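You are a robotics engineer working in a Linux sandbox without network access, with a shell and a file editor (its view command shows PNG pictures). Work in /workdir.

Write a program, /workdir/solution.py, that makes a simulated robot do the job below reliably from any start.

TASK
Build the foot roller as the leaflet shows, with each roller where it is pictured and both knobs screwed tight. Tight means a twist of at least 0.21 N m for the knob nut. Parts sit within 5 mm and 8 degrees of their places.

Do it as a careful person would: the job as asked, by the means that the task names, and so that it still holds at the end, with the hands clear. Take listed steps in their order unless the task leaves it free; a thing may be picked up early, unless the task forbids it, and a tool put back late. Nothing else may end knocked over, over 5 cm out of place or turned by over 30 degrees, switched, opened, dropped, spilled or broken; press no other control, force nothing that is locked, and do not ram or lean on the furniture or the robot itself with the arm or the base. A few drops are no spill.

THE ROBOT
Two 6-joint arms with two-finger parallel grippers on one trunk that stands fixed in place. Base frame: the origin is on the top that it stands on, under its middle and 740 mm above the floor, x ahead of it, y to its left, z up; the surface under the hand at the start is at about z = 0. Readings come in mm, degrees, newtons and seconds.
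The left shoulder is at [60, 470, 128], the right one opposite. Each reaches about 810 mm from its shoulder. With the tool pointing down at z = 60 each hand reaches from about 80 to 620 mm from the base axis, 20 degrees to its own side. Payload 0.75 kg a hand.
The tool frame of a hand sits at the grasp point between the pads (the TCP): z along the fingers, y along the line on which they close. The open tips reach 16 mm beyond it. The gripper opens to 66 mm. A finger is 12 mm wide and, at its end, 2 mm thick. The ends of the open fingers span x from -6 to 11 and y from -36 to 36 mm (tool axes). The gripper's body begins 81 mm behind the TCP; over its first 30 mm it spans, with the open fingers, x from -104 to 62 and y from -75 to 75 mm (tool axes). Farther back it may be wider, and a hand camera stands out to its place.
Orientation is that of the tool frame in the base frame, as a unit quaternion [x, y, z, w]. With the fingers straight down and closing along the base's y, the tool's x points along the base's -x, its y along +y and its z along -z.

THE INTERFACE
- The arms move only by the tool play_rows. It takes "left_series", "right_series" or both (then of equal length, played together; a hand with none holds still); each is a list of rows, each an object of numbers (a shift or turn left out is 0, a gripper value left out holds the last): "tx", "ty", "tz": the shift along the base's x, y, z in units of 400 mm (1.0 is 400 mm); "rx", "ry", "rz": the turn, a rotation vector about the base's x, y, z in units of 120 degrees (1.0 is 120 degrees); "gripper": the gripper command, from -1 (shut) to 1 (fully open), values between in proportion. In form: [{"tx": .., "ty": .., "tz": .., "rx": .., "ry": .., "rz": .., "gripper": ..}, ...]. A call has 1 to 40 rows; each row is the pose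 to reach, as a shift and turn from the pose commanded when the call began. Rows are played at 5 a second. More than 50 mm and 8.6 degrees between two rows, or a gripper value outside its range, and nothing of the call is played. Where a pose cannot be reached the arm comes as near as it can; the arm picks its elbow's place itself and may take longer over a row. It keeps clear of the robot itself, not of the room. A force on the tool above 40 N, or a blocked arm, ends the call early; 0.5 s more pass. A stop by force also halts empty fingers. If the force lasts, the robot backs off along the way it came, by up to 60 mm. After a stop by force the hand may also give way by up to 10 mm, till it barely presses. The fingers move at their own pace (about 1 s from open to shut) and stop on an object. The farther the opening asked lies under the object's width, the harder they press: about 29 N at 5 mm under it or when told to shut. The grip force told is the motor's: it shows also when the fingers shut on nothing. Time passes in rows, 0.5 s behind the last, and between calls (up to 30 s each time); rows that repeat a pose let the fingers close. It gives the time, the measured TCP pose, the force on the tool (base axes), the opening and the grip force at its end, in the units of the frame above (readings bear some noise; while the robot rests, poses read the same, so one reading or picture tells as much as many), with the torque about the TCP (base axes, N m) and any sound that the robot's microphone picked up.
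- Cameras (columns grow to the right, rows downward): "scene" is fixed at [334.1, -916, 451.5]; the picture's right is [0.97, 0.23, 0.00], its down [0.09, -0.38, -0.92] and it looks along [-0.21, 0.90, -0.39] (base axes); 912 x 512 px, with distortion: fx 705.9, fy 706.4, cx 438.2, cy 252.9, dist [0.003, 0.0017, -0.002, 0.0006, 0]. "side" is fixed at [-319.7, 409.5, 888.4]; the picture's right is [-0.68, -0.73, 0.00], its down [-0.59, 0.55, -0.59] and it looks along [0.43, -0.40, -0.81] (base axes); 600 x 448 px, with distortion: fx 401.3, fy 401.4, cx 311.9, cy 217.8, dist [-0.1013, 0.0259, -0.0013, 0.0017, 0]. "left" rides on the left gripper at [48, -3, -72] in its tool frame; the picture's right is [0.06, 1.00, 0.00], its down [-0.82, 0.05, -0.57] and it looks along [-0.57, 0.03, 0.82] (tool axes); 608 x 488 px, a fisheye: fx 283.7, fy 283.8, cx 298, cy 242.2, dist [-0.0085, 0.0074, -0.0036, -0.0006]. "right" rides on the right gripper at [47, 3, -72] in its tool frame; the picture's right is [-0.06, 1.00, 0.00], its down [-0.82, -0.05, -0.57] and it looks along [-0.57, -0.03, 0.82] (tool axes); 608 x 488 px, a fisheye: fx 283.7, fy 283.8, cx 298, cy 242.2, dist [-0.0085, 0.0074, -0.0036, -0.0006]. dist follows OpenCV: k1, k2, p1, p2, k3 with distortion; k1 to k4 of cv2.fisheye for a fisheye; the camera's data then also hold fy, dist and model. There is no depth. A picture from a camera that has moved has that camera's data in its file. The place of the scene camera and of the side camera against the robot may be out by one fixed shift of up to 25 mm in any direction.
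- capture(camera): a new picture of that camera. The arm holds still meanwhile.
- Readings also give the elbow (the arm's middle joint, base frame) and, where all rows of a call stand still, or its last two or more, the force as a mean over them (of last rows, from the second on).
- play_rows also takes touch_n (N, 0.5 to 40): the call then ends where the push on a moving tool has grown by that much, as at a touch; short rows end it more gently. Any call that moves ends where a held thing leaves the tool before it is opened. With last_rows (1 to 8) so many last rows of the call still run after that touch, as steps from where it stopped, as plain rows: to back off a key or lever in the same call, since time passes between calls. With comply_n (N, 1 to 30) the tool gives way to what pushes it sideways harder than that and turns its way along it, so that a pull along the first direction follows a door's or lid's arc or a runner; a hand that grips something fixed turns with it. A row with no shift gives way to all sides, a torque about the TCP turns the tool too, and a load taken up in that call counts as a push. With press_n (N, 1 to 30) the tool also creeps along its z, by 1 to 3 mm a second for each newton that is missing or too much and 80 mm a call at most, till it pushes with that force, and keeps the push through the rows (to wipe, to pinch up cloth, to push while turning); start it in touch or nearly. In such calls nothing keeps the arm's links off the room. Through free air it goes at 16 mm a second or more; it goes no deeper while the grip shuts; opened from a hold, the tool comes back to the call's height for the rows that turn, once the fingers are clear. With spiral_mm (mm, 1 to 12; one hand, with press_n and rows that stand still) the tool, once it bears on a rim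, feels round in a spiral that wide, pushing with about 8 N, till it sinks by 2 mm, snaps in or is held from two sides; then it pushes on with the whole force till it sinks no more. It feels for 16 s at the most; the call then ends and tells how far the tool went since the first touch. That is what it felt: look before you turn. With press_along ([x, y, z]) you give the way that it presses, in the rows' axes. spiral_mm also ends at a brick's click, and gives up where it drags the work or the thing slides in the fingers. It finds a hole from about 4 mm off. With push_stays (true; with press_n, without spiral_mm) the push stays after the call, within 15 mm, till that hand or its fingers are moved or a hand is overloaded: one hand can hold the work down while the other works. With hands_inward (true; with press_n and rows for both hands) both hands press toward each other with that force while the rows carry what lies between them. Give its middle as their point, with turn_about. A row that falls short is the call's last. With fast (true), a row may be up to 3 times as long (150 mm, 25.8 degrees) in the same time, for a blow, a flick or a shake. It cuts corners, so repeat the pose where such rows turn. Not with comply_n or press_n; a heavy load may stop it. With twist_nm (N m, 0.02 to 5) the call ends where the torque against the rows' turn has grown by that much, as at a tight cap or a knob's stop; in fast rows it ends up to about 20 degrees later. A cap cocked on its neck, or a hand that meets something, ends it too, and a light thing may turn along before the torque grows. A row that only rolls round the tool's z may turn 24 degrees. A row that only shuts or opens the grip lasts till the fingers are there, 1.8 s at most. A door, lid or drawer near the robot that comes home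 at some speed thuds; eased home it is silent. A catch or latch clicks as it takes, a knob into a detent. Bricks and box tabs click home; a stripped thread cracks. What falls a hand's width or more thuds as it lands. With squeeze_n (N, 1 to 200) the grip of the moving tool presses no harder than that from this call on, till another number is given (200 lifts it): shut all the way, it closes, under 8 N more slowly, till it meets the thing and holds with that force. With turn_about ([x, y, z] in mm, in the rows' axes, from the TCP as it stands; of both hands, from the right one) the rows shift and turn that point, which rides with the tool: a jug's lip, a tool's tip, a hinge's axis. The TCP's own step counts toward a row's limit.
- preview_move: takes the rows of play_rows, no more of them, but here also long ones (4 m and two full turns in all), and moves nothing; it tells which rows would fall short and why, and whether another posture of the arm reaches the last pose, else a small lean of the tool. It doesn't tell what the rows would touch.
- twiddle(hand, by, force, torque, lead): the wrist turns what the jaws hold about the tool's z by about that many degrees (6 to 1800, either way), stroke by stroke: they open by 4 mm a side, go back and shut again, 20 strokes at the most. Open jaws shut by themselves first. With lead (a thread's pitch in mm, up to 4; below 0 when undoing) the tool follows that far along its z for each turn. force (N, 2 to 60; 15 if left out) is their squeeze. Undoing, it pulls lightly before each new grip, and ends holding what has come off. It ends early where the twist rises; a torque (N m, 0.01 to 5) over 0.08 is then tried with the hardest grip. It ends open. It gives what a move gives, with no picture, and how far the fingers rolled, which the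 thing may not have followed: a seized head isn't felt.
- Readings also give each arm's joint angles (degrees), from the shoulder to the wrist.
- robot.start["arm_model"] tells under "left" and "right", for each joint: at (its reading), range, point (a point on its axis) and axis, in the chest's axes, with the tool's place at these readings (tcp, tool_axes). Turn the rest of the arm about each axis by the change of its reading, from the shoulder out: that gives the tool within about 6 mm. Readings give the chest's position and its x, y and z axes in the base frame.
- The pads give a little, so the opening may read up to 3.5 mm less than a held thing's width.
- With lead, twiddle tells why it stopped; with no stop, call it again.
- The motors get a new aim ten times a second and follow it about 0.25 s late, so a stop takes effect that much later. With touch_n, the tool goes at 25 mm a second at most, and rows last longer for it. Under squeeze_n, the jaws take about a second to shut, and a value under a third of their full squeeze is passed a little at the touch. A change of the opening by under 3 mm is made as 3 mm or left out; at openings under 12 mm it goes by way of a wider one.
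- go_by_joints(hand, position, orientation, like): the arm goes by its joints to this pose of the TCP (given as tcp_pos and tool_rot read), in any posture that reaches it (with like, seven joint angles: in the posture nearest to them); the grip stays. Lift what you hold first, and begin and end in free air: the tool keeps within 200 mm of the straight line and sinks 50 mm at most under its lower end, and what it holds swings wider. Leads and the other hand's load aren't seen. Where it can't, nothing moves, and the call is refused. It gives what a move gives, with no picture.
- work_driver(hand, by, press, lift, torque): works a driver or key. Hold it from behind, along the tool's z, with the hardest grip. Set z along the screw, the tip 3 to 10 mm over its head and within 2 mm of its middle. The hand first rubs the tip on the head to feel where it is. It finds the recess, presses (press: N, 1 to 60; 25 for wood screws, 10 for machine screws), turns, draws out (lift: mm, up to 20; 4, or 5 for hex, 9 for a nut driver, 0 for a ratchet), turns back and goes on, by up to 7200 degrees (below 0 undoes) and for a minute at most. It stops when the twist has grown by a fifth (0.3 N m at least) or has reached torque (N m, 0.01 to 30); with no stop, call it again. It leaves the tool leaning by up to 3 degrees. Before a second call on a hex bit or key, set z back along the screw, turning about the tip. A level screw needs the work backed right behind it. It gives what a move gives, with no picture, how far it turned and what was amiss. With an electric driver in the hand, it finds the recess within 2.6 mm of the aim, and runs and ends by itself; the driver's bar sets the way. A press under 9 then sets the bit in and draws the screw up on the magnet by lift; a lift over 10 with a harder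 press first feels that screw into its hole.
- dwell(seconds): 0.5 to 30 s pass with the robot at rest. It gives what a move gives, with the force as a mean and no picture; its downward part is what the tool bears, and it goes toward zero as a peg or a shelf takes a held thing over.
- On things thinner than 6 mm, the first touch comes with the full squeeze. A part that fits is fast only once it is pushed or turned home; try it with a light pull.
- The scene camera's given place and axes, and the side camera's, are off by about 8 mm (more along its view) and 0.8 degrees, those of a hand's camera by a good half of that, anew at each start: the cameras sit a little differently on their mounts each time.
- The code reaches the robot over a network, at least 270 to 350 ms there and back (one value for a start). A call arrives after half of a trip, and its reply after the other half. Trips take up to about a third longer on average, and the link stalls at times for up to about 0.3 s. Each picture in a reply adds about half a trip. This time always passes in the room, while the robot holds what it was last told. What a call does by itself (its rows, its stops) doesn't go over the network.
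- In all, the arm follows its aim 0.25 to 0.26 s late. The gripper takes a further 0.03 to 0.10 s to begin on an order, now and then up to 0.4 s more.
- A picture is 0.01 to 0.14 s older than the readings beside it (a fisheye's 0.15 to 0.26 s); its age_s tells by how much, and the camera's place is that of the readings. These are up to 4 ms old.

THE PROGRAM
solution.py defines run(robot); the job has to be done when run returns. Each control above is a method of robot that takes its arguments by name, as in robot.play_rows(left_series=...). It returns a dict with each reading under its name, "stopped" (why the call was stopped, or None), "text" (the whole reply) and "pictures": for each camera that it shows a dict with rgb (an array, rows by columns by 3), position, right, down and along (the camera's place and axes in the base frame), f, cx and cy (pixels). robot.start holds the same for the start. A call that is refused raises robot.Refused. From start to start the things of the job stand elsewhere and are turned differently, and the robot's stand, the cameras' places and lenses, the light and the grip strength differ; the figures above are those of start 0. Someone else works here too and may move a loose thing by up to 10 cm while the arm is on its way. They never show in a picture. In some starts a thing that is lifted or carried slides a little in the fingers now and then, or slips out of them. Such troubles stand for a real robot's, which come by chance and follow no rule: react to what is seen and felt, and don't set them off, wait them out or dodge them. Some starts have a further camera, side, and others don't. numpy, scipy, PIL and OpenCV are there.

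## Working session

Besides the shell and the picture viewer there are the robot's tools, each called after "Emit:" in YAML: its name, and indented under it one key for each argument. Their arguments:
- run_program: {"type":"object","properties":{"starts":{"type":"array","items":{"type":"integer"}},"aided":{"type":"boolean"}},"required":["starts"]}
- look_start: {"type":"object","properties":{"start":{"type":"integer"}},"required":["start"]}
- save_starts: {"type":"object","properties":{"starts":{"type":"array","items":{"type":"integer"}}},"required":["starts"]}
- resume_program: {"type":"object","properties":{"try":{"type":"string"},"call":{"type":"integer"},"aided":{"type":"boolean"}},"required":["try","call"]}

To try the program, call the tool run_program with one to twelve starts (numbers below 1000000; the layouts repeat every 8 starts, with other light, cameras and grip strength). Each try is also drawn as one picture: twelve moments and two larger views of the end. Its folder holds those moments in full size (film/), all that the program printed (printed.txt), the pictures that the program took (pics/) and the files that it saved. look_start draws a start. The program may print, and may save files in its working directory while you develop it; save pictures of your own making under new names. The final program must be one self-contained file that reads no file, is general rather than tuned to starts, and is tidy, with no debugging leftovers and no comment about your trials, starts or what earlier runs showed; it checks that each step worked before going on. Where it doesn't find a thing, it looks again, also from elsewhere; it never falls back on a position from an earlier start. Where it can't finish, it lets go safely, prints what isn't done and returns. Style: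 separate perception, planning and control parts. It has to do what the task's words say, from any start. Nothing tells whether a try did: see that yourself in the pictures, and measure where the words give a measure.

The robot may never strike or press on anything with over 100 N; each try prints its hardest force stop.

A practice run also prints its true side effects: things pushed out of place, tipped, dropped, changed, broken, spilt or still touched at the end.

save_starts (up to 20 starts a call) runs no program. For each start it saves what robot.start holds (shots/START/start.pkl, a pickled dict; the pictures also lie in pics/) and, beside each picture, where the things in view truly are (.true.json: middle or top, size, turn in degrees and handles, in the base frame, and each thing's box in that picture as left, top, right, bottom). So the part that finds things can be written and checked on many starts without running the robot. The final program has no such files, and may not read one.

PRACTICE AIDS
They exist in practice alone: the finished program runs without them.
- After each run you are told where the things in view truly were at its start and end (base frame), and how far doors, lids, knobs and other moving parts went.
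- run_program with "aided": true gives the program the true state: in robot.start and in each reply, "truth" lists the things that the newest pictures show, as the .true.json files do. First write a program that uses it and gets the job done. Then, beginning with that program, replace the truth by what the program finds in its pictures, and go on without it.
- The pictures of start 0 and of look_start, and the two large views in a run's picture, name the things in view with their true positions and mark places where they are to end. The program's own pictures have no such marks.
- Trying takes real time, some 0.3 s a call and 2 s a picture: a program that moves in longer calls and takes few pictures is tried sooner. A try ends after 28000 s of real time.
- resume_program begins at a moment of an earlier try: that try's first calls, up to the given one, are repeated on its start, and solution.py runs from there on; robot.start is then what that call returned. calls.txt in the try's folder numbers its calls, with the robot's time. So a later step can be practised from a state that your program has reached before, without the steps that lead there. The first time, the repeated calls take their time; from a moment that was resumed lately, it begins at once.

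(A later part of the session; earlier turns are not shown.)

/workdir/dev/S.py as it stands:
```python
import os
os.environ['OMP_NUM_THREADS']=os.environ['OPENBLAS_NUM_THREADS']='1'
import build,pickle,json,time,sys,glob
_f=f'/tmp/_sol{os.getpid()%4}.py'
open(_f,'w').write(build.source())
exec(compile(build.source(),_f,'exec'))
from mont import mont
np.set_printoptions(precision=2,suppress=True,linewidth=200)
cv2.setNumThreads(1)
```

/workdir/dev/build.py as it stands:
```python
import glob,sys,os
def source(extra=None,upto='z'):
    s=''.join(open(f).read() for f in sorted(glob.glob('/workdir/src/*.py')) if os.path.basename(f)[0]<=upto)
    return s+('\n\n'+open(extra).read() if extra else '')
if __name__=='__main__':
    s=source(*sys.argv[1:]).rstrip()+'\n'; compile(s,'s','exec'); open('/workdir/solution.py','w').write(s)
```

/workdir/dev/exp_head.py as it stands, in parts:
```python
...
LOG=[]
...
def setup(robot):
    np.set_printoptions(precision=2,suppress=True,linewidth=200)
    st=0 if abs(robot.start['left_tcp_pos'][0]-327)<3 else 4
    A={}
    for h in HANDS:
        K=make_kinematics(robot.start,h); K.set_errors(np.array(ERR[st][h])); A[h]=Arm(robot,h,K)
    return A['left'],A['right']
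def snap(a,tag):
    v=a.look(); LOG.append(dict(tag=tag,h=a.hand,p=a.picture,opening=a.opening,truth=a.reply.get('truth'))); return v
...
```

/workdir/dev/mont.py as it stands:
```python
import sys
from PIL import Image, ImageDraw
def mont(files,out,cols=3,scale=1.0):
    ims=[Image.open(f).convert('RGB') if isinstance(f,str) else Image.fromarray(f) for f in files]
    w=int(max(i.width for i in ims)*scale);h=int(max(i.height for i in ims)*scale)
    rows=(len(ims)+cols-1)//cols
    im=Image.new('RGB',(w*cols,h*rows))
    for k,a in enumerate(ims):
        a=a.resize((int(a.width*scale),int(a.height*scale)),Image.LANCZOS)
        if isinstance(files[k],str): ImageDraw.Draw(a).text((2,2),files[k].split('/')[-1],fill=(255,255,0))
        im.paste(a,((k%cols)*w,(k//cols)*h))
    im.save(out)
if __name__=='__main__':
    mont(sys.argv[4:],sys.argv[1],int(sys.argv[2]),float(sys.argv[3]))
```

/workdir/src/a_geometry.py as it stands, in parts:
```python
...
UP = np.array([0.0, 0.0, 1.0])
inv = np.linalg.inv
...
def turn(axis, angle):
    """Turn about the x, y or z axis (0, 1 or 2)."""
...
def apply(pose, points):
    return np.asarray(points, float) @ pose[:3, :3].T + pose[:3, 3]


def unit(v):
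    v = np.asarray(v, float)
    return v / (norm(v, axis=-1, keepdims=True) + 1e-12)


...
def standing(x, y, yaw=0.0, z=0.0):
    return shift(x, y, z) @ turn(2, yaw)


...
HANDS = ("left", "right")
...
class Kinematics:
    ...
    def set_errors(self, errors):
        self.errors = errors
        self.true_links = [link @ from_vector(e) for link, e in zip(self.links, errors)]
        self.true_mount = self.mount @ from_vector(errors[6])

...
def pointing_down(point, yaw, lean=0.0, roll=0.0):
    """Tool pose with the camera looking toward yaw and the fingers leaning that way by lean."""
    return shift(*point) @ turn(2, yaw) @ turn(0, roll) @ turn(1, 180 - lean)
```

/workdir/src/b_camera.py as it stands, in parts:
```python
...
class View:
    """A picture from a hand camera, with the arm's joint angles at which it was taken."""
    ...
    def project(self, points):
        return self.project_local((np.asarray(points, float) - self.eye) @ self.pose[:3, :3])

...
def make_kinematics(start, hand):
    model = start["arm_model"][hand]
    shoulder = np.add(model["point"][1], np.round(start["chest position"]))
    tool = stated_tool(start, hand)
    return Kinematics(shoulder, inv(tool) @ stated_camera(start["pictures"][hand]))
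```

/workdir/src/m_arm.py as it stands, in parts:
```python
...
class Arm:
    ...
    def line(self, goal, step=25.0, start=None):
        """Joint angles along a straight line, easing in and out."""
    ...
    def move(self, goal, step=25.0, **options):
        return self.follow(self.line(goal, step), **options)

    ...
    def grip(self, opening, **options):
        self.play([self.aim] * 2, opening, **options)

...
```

```bash
cd /workdir; sed -i '1i import pickle' dev/exp_head.py; cut -c1-300 runs/005_start0/out.txt; F=$(ls runs/005_start0/pics/*.png | grep -v 000_); echo $F | wc -w; python3 dev/mont.py /tmp/m.png 3 1 $(echo "$F" | sed -n '1,4p;6,10p');  python3 dev/mont.py /tmp/m2.png 3 1 $(echo "$F" | sed -n '12p;14p;16,22p')
```

```text
{'stopped': None, 'text': 'every row is in reach', 'every row is in reach': '', 'truth': [{'name': 'roller frame', 'centre': [173.0, -23.0, 82.0], 'size': [230.0, 48.0, 163.0], 'yaw': -96.0, 'tilt': 0, 'foot_top_z': [0.0, 163.0]}, {'name': 'axle', 'centre': [246.0, 236.0, 73.0], 'size': [12.0, 12.0,
50 50.0
37 37.0
32 32.0
12 12.0
0 0.0
True (2, array([ 0.07, -0.42,  0.21, -0.75,  0.13,  0.31])) [-0.73 -0.03  0.34] [ 0.53 -0.34 -0.07] [-0.23  0.39  1.05]
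True (8, array([-0.1 ,  0.22, -0.53, -0.24, -0.48,  0.08])) [ 1.61  0.17 -0.45] [-0.89 -0.16 -1.97] [0.49 0.08 0.44]
True (2, array([ 0.05,  0.3 ,  0.13,  0.11, -0.3 ,  0.17])) [ 0.24 -0.49  1.84] [0.3  0.61 0.12] [ 0.22 -0.18 -0.23]
True (6, array([-0.23, -0.43, -0.14,  0.27,  0.64, -0.39])) [ 0.28 -1.17  1.73] [-0.02 -0.36 -2.26] [-0.25 -0.14 -0.56]
True (5, array([ 0.27, -0.01, -0.54,  0.16,  0.4 , -0.3 ])) [-0.12 -0.03  0.52] [ 0.1  -0.08  1.15] [ 0.37 -0.38 -1.61]
True (3, array([-0.17, -0.07, -0.58,  0.2 , -0.34,  0.16])) [ 0.15 -0.97 -0.67] [ 0.04 -0.51 -1.08] [-0.17  0.05 -1.36]
True (9, array([ 0.04, -0.07,  1.  ,  0.15,  0.17,  0.15])) [-0.07 -1.02  2.65] [-0.13 -0.32 -2.64] [-0.1   0.35 -0.79]
True (4, array([-0.02,  0.11, -0.29,  0.37,  0.14,  0.01])) [-0.06  0.15 -1.81] [ 0.59 -0.12  0.83] [ 0.17  0.08 -0.43]
True (6, array([ 0.32,  0.34,  0.1 ,  0.46, -0.26,  0.2 ])) [-0.11  0.47  0.51] [ 0.14 -0.47 -0.68] [-0.44  0.62  1.05]
True (4, array([-0.04,  0.38, -0.26,  0.58,  0.07, -0.22])) [ 0.28 -0.78  0.34] [-0.23 -0.25  1.96] [-0.95 -0.41 -1.57]
True (1, array([ 0.25, -0.03, -0.75,  0.34, -0.29,  0.08])) [ 0.44 -0.38  1.84] [ 0.51  0.96 -0.77] [ 0.37 -0.42 -1.23]
True (3, array([-0.25, -0.09, -0.58,  0.07,  0.78, -0.45])) [ 0.57 -1.53  0.63] [-0.16  0.42  0.26] [ 0.08 -0.21  0.15]
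True (2, array([ 0.03, -0.38,  0.65, -0.45,  0.47, -0.33])) [ 0.27 -0.09 -0.27] [-0.95 -0.95 -0.05] [1.57 0.86 1.75]
True (8, array([ 0.42,  0.1 ,  0.07, -0.13, -0.6 ,  0.47])) [-0.16 -1.9   4.48] [-0.05 -0.08  3.29] [ 0.45 -0.25 -3.16]
True (7, array([-0.35, -0.05, -0.87, -0.28,  0.52, -0.35])) [ 0.07 -0.63  1.04] [-0.15 -0.12 -0.57] [-0.18 -0.23  0.55]
True (1, array([-0.02,  0.41, -0.39,  0.25,  0.13, -0.12])) [0.08 0.17 0.21] [ 0.4  -0.63  1.96] [ 0.17 -0.13 -1.33]
22
```

View /tmp/m.png

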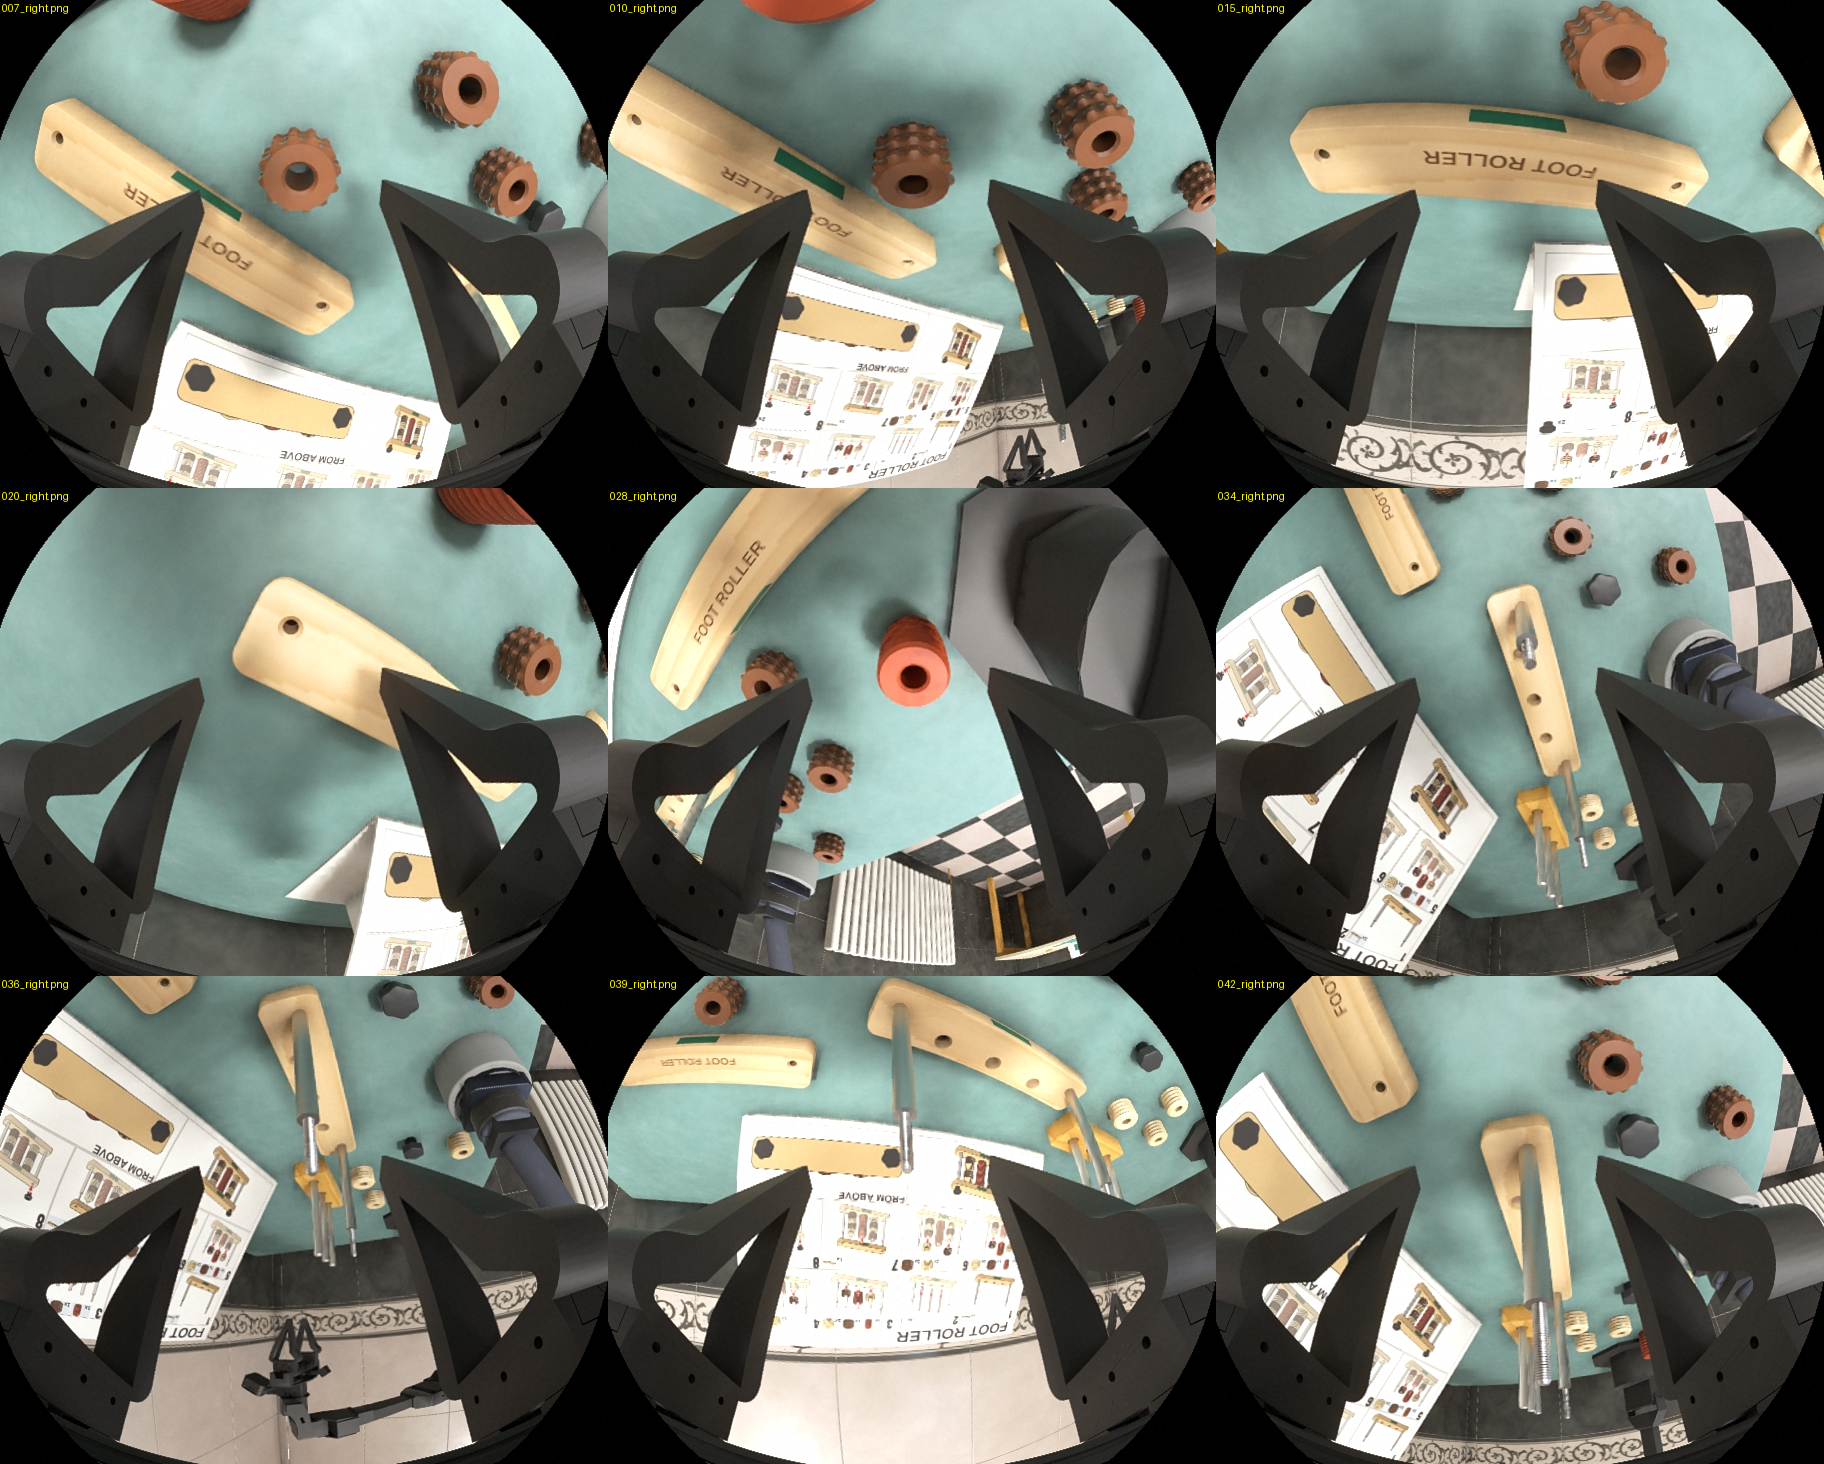

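View /tmp/m2.png

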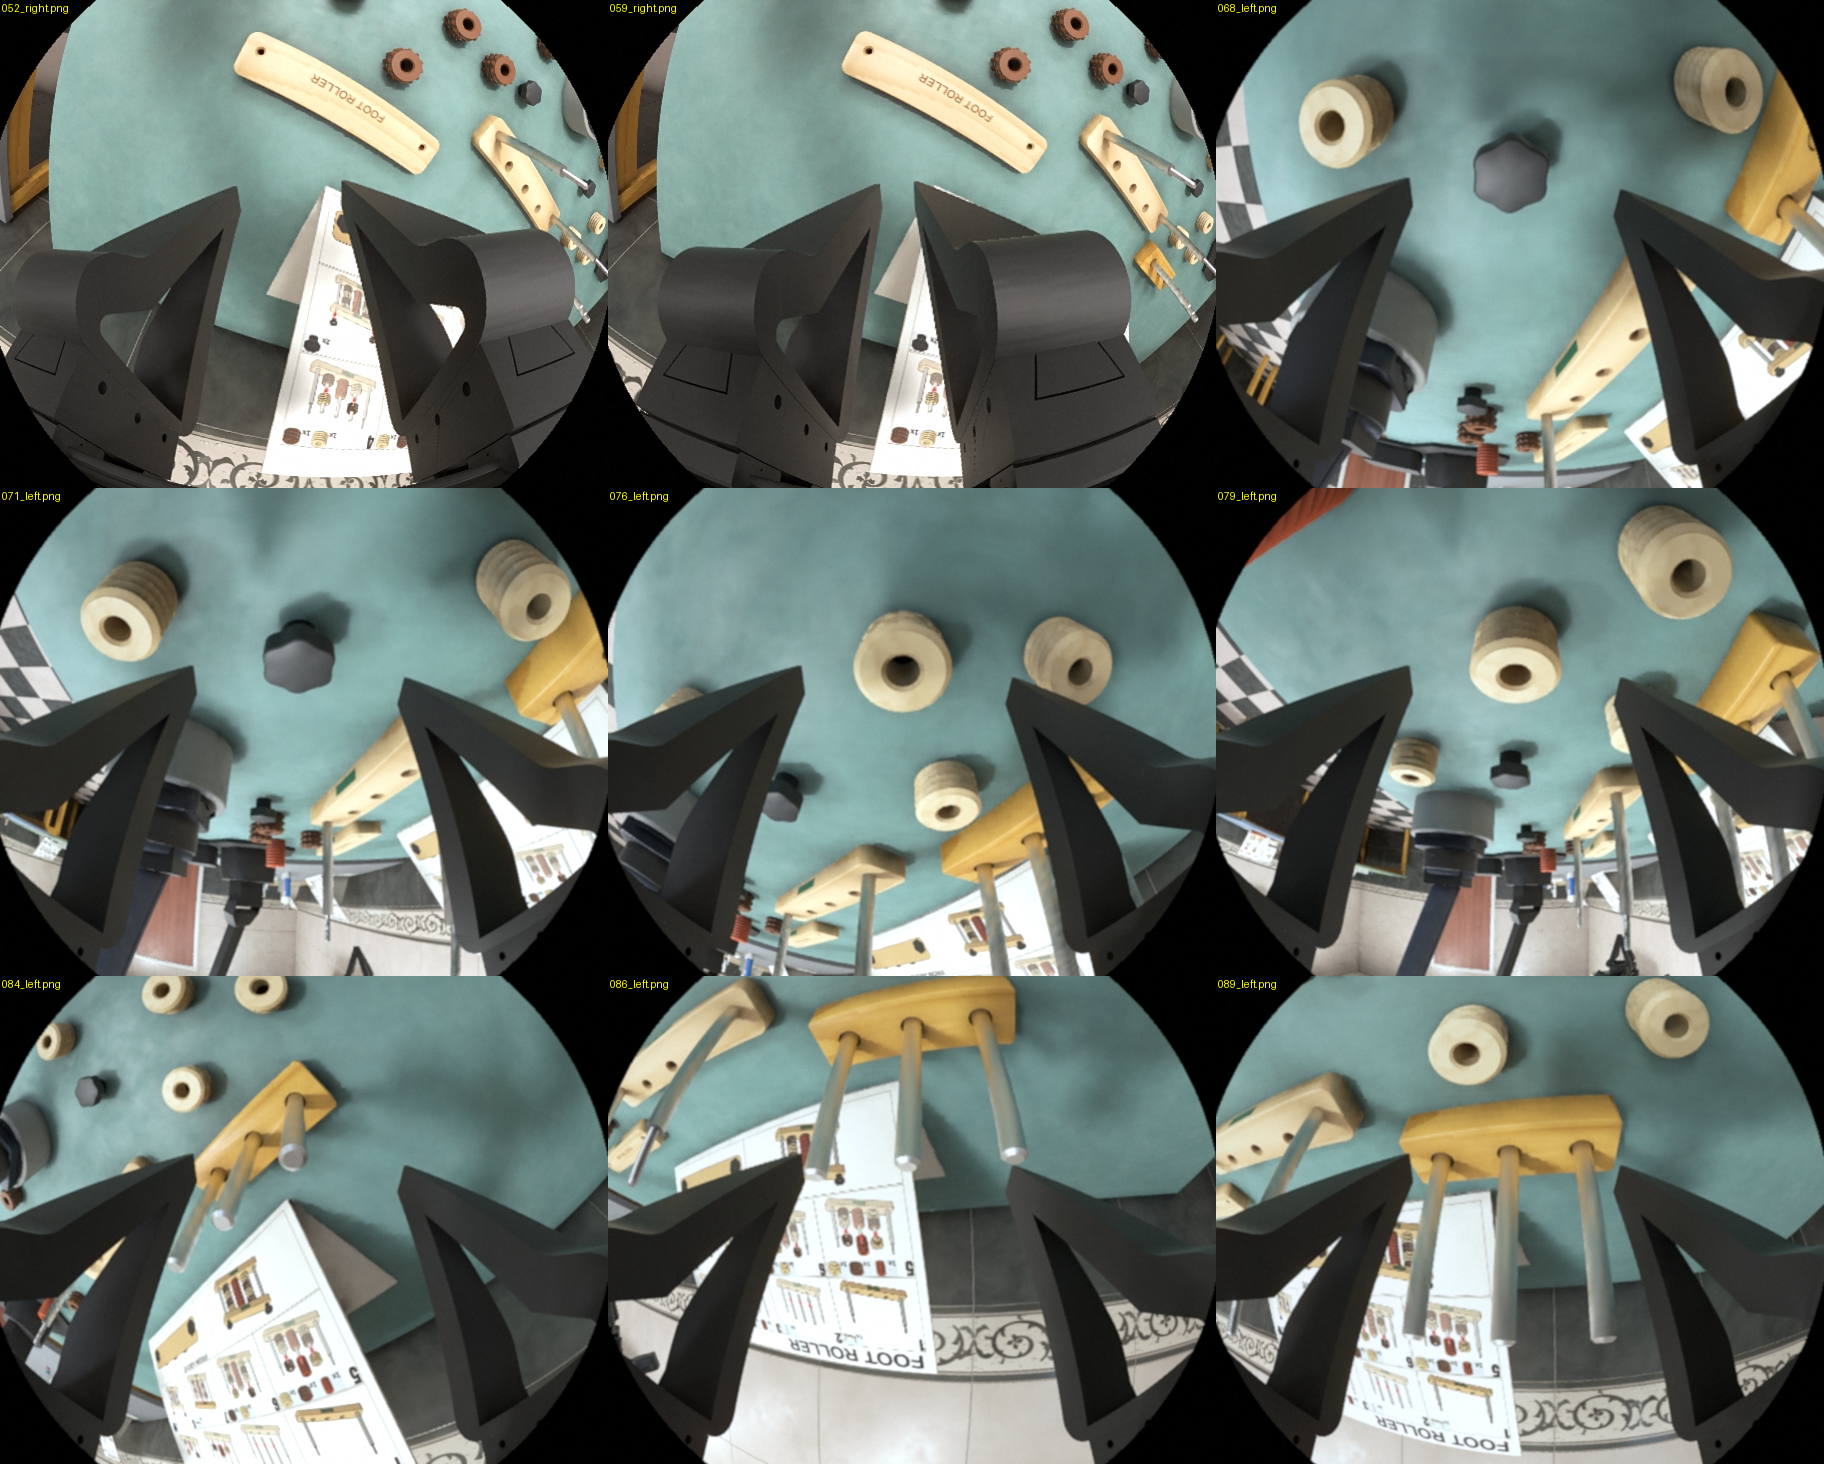

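```bash
cd /workdir/dev; cat >> S.py <<'E'
def load_pic(f):
    p=json.load(open(f[:-4]+'.json')); p['rgb']=cv2.imread(f)[...,::-1].copy(); return p
def kin(st):
    start=pickle.load(open(f'/workdir/shots/{st}/start.pkl','rb')); K={h:make_kinematics(start,h) for h in HANDS}
    for h,e in pickle.load(open(f'/workdir/dev/err{st}.pkl','rb')).items(): K[h].set_errors(e)
    return K
def load_view(f,K,opening=66):
    h='left' if 'left' in f else 'right'; return View(load_pic(f),h,K[h],opening)
def rect(v,o,ex,ey,w,h,px=450,tick=5,title=''):
    s=px/w; a,b=np.meshgrid(np.arange(int(w*s))/s-w/2,h/2-np.arange(int(h*s))/s)
    u=v.project(np.array(o)+a[...,None]*ex+b[...,None]*ey).astype(np.float32)
    im=cv2.remap(v.rgb,u[...,0],u[...,1],cv2.INTER_CUBIC); g=im.copy()
    for t in np.arange(-int(w/2/tick),int(w/2/tick)+1)*tick:
        x=int(round((t+w/2)*s)); cv2.line(g,(x,0),(x,im.shape[0]),(255,0,255) if t==0 else (0,0,255))
        for i in(g,im): cv2.putText(i,str(t),(x-8,10),0,.35,(255,255,0))
    for t in np.arange(-int(h/2/tick),int(h/2/tick)+1)*tick:
        y=int(round((h/2-t)*s)); cv2.line(g,(0,y),(im.shape[1],y),(255,0,255) if t==0 else (0,0,255))
        for i in(g,im): cv2.putText(i,str(t),(0,y+4),0,.35,(255,255,0))
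    im=cv2.addWeighted(im,.75,g,.25,0); cv2.putText(im,title,(30,30),0,.5,(255,255,255)); return im
def top(v,o,w,h=None,yaw=0,**k):
    T=turn(2,yaw); return rect(v,o,T[:3,0],T[:3,1],w,h or w,**k)
def side(v,o,w,h=None,**k):
    return rect(v,o,unit(np.cross(np.array(o)-v.eye,UP)),UP,w,h or w,**k)
E
cat > /tmp/a.py <<'E'
from S import *
K=kin(0); V={int(os.path.basename(f)[:3]):load_view(f,K) for f in sorted(glob.glob('../runs/005_start0/pics/*t.png'))}
F=standing(173,-23,-96);C=standing(232,-293,-92)
ims=[top(V[7],[166,-262,27],50,title='knobbed z27'),top(V[28],[114,-348,54],50,title='long z54'),top(V[76],[102,240,27],50,title='ribbed'),top(V[68],[85,124,23],50,title='nut z23'),
 top(V[20],apply(C,[97,0,20]),60,yaw=-92,title='cheek 97'),top(V[34],apply(F,[0,0,20]),60,yaw=-96,title='frame hole'),side(V[39],apply(F,[97,0,145]),50,title='stud 145'),side(V[36],apply(F,[97,0,145]),50,title='stud 145'),
 side(V[42],apply(F,[97,0,145]),50,title='stud 145'),side(V[79],[85,124,15],50,title='nut 15'),side(V[89],[243,190,130],40,title='axle 130'),top(V[84],[246,236,141],30,title='axle top'),
 side(V[79],[10,141,15],50,title='ribbed'),side(V[28],[92,-164,15],50),top(V[89],[243,190,25],160,yaw=-93,tick=10,title='rack z25'),top(V[84],[243,190,25],160,yaw=-93,tick=10,title='rack z25')]
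mont(ims,'/tmp/m.png',4)
E
PYTHONPATH=. python3 /tmp/a.py
```

```text
Traceback (most recent call last):
  File "/tmp/a.py", line 1, in <module>
    from S import *
  File "/workdir/dev/S.py", line 6, in <module>
    exec(compile(build.source(),_f,'exec'))
    ~~~~^^^^^^^^^^^^^^^^^^^^^^^^^^^^^^^^^^^
  File "/tmp/_sol0.py", line 8, in <module>
    import cv2
ModuleNotFoundError: No module named 'cv2'
```

View /tmp/m.png

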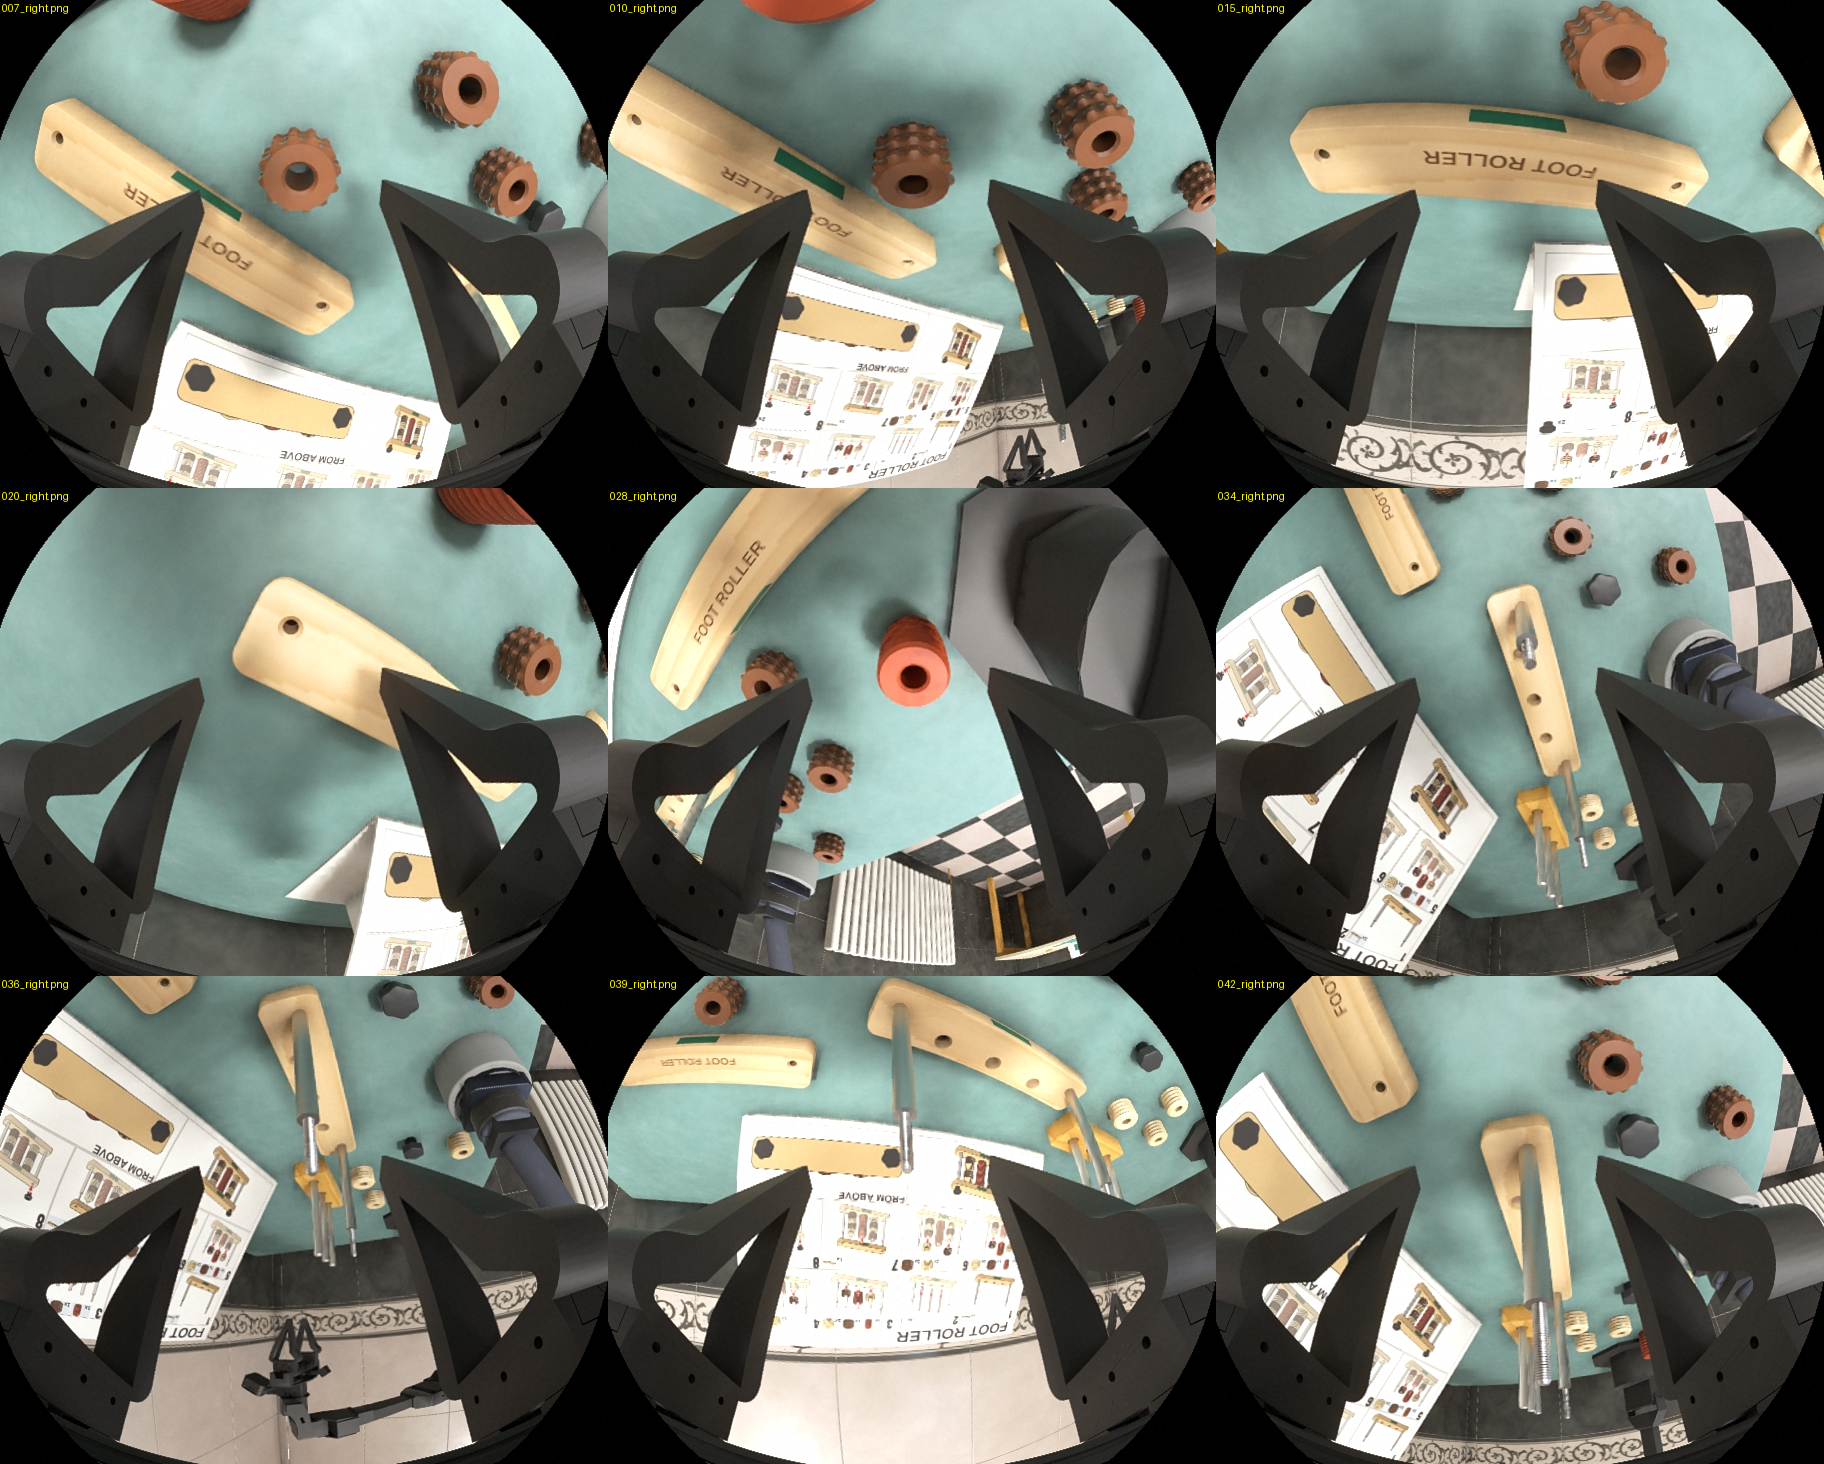

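```bash
cd /workdir/dev; python3 - < /tmp/a.py
```

```text
(no output)
```

View /tmp/m.png

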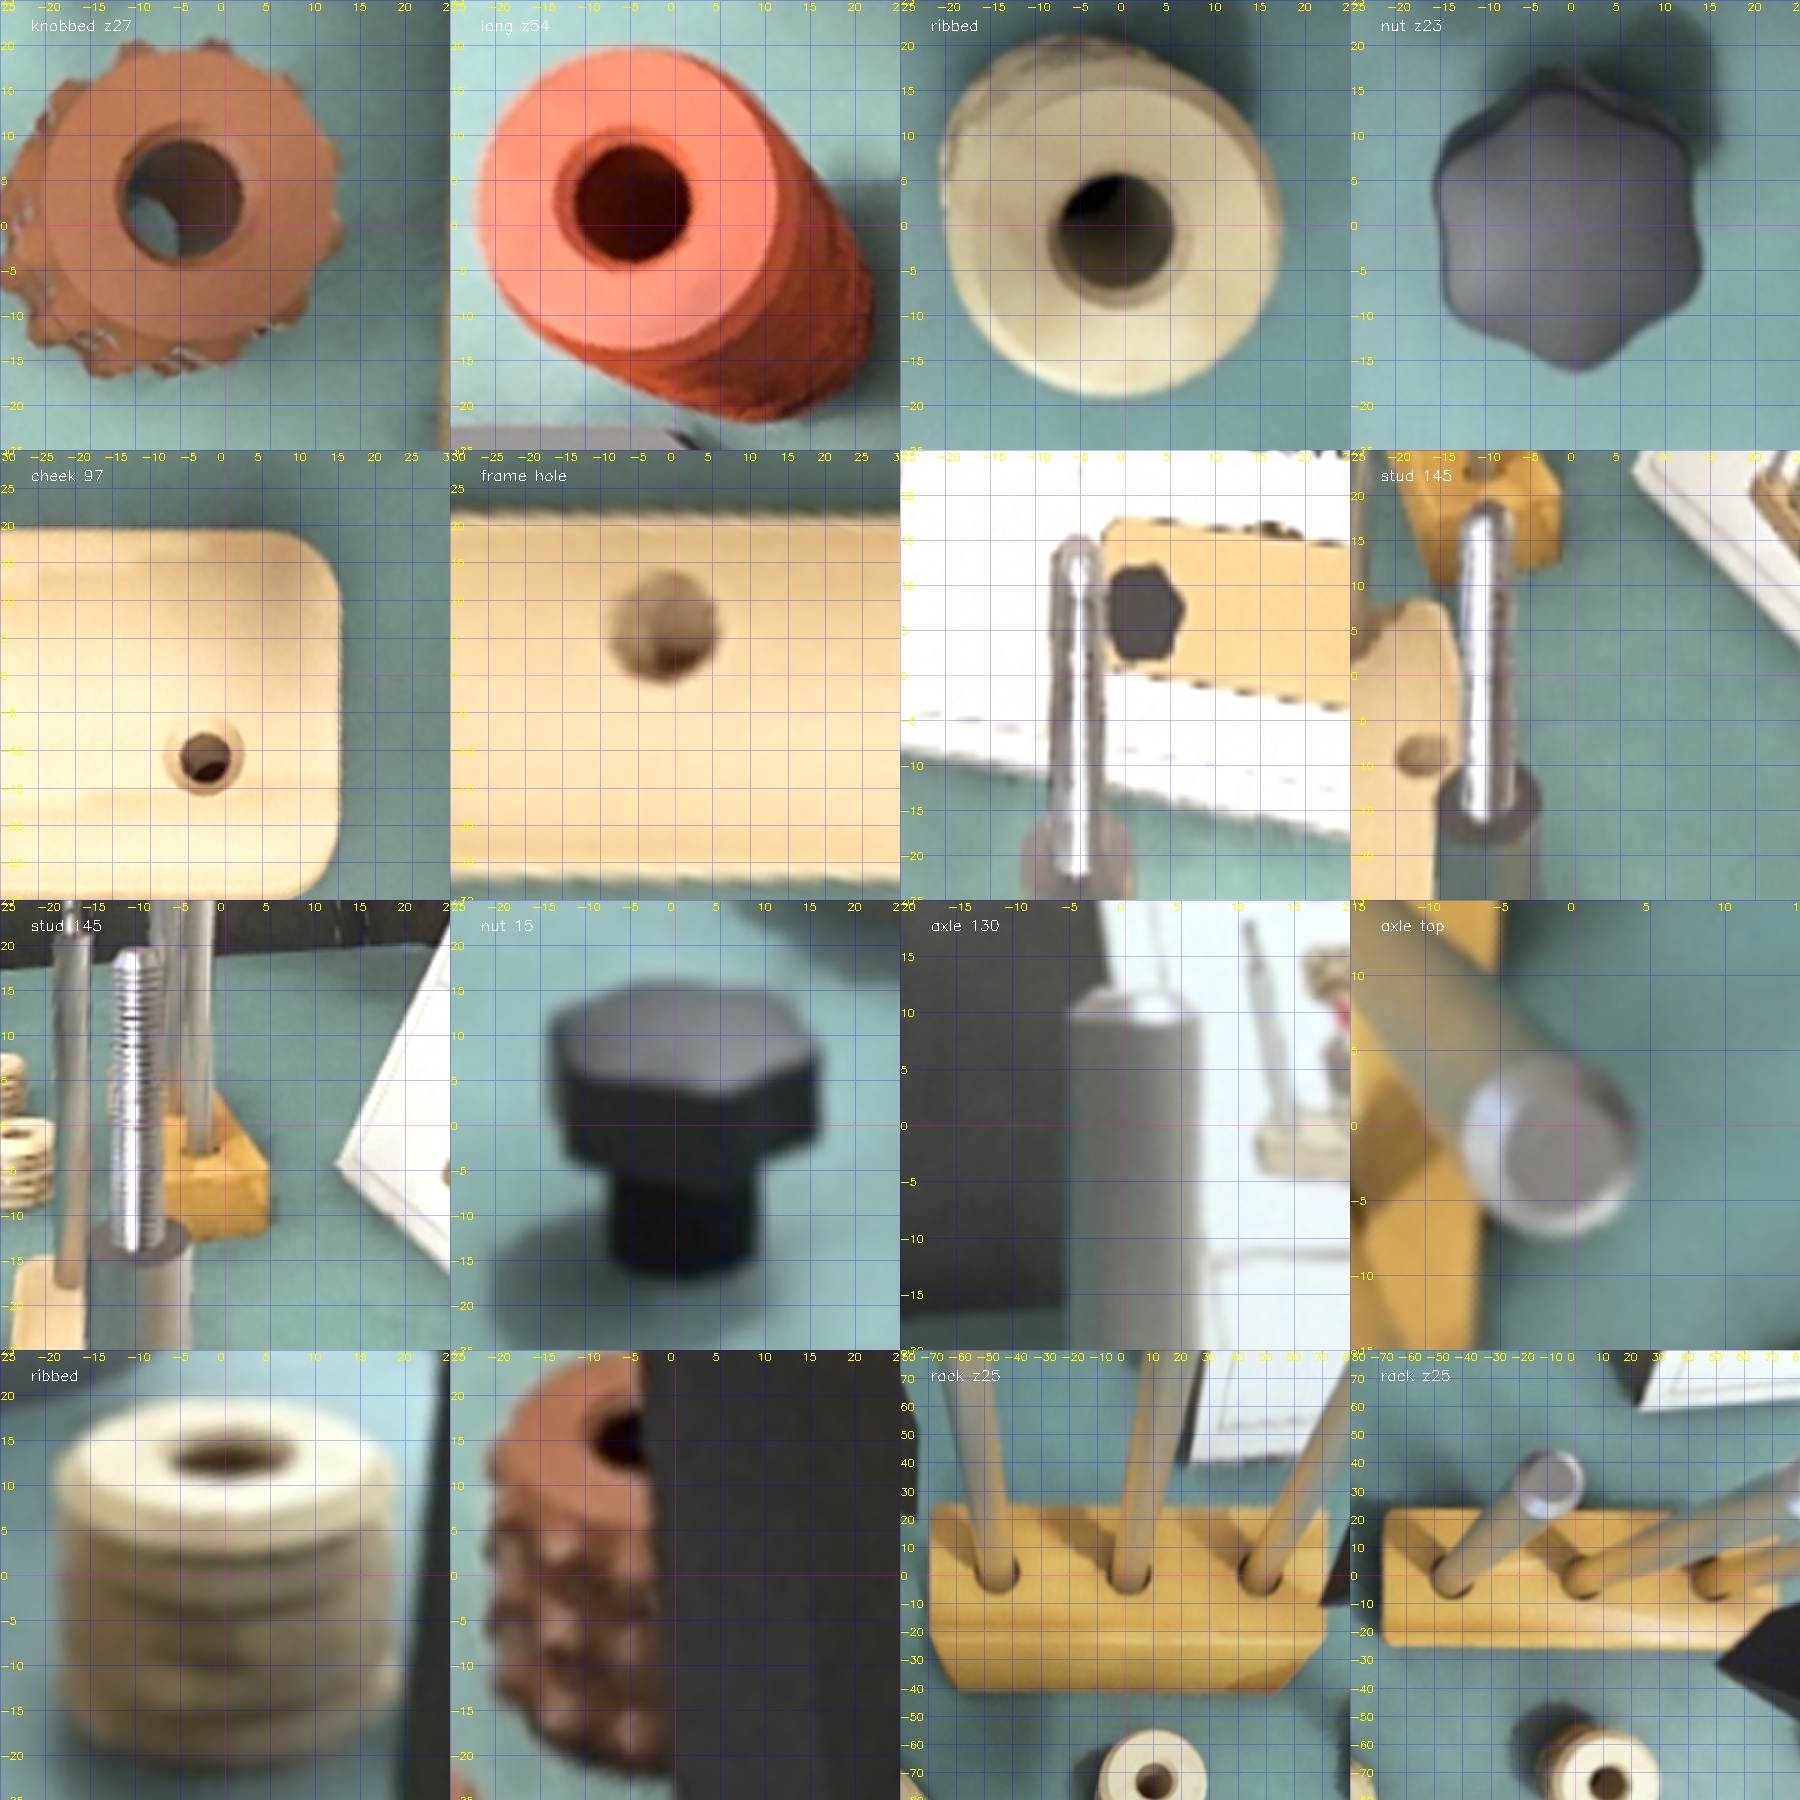

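```bash
cd /workdir/dev; cat exp_head.py - > /tmp/e.py <<'E'
def run(robot):
    L,R=setup(robot)
    L.move(pointing_down([200,100,300],-90))
    R.move(pointing_down([260,-330,300],40)); R.move(pointing_down([200,-100,420],90,50))
    for yaw in(-90,-45,0,90):
        L.move(pointing_down([200,100,300],yaw),rest=3); snap(L,'l'); snap(R,'r')
    L.grip(20);L.grip(20);L.move(pointing_down([200,100,300],-90),rest=3); snap(L,'l'); snap(R,'r')
    L.grip(66);L.grip(66);L.move(pointing_down([200,50,430],-90,75),rest=3); snap(L,'l'); snap(R,'r')
    L.move(pointing_down([250,250,300],-60))
    R.move(pointing_down([50,-200,300],100,50),rest=3); snap(R,'pole')
    R.move(pointing_down([330,-330,200],60,50),rest=3); snap(R,'leaf')
    pickle.dump(LOG,open('log.pkl','wb'))
E
python3 build.py /tmp/e.py
```

```text
(no output)
```

Emit:
run_program:
  starts: [0]
  aided: true

```text
start 0: the program ran to its end; ended at 70 s after 33 calls; force stops 0; side effects: none; picture: runs/006_start0/film.png
truly, at the start (base frame, mm): roller frame middle [173.0, -23.0, 82.0], turned -96.0 degrees; axle middle [246.0, 236.0, 73.0], turned -93.0 degrees; axle middle [243.0, 190.0, 73.0], turned -93.0 degrees; axle middle [241.0, 144.0, 73.0], turned -93.0 degrees; ribbed roller middle [10.0, 141.0, 14.0], turned -88.0 degrees; knobbed roller middle [-3.0, -111.0, 14.0], turned -110.0 degrees; knobbed roller middle [82.0, -229.0, 14.0], turned -119.0 degrees; ribbed roller middle [102.0, 240.0, 14.0], turned -54.0 degrees; ribbed roller middle [170.0, 184.0, 14.0], turned -79.0 degrees; knobbed roller middle [92.0, -164.0, 14.0], turned -81.0 degrees; knobbed roller middle [166.0, -262.0, 14.0], turned -77.0 degrees; ribbed roller middle [164.0, 285.0, 14.0],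 turned -89.0 degrees; long roller middle [43.0, 339.0, 27.0], turned -101.0 degrees; long roller middle [114.0, -348.0, 27.0], turned -71.0 degrees; top cheek middle [232.0, -293.0, 10.0], turned -92.0 degrees; knob nut middle [85.0, 124.0, 13.0], turned -99.0 degrees
truly, at the end (base frame, mm): roller frame middle [173.0, -23.0, 82.0], turned -96.0 degrees; axle middle [246.0, 236.0, 73.0], turned -93.0 degrees; axle middle [243.0, 190.0, 73.0], turned -93.0 degrees; axle middle [241.0, 144.0, 73.0], turned -93.0 degrees; ribbed roller middle [10.0, 141.0, 14.0], turned -88.0 degrees; knobbed roller middle [-3.0, -111.0, 14.0], turned -110.0 degrees; knobbed roller middle [82.0, -229.0, 14.0], turned -119.0 degrees; ribbed roller middle [102.0, 240.0, 14.0], turned -54.0 degrees; ribbed roller middle [170.0, 184.0, 14.0], turned -79.0 degrees; knobbed roller middle [92.0, -164.0, 14.0], turned -81.0 degrees; knobbed roller middle [166.0, -262.0, 14.0], turned -77.0 degrees; ribbed roller middle [164.0, 285.0, 14.0], turned -89.0 degrees; long roller middle [43.0, 339.0, 27.0], turned -101.0 degrees; long roller middle [114.0, -348.0, 27.0], turned -71.0 degrees; top cheek middle [232.0, -293.0, 10.0], turned -92.0 degrees; knob nut middle [85.0, 124.0, 13.0], turned -99.0 degrees
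```

```bash
cd /workdir/dev; python3 - <<'E'
from S import *
K=kin(0); L=pickle.load(open(sorted(glob.glob('../runs/*_start0/log.pkl'))[-1],'rb'))
V=[View(e['p'],e['h'],K[e['h']],e['opening']) for e in L]
ims=[]
for i in range(0,12,2):
    T=V[i].tool; v=V[i+1]; v.rgb=(255*(v.rgb/255.)**.55).astype(np.uint8)
    print(apply(inv(T),v.eye))
    if i==10: ims.append(rect(v,apply(T,[0,0,-85]),T[:3,1],T[:3,0],240,240,600,20,'y,x at z=-85'))
    elif i==4: ims.append(rect(v,apply(T,[0,0,-100]),T[:3,0],-T[:3,2],260,260,600,20,'x,-z-100'))
    elif i!=2: ims.append(rect(v,apply(T,[0,0,-100]),T[:3,1],-T[:3,2],260,260,600,20,'y,-z-100'))
ims.append(rect(V[12],[0,0,200],np.array([1,0,0]),UP,440,440,600,40,'pole x,z-200'))
mont(ims,'/tmp/m.png',3)
E
```

```text
[-286.93   -3.84 -131.29]
[-200.01 -206.18 -131.95]
[   2.94 -285.81 -136.65]
[ 285.8     4.39 -129.82]
[ 275.05   86.87 -125.  ]
[ 274.87   95.66 -118.84]
```

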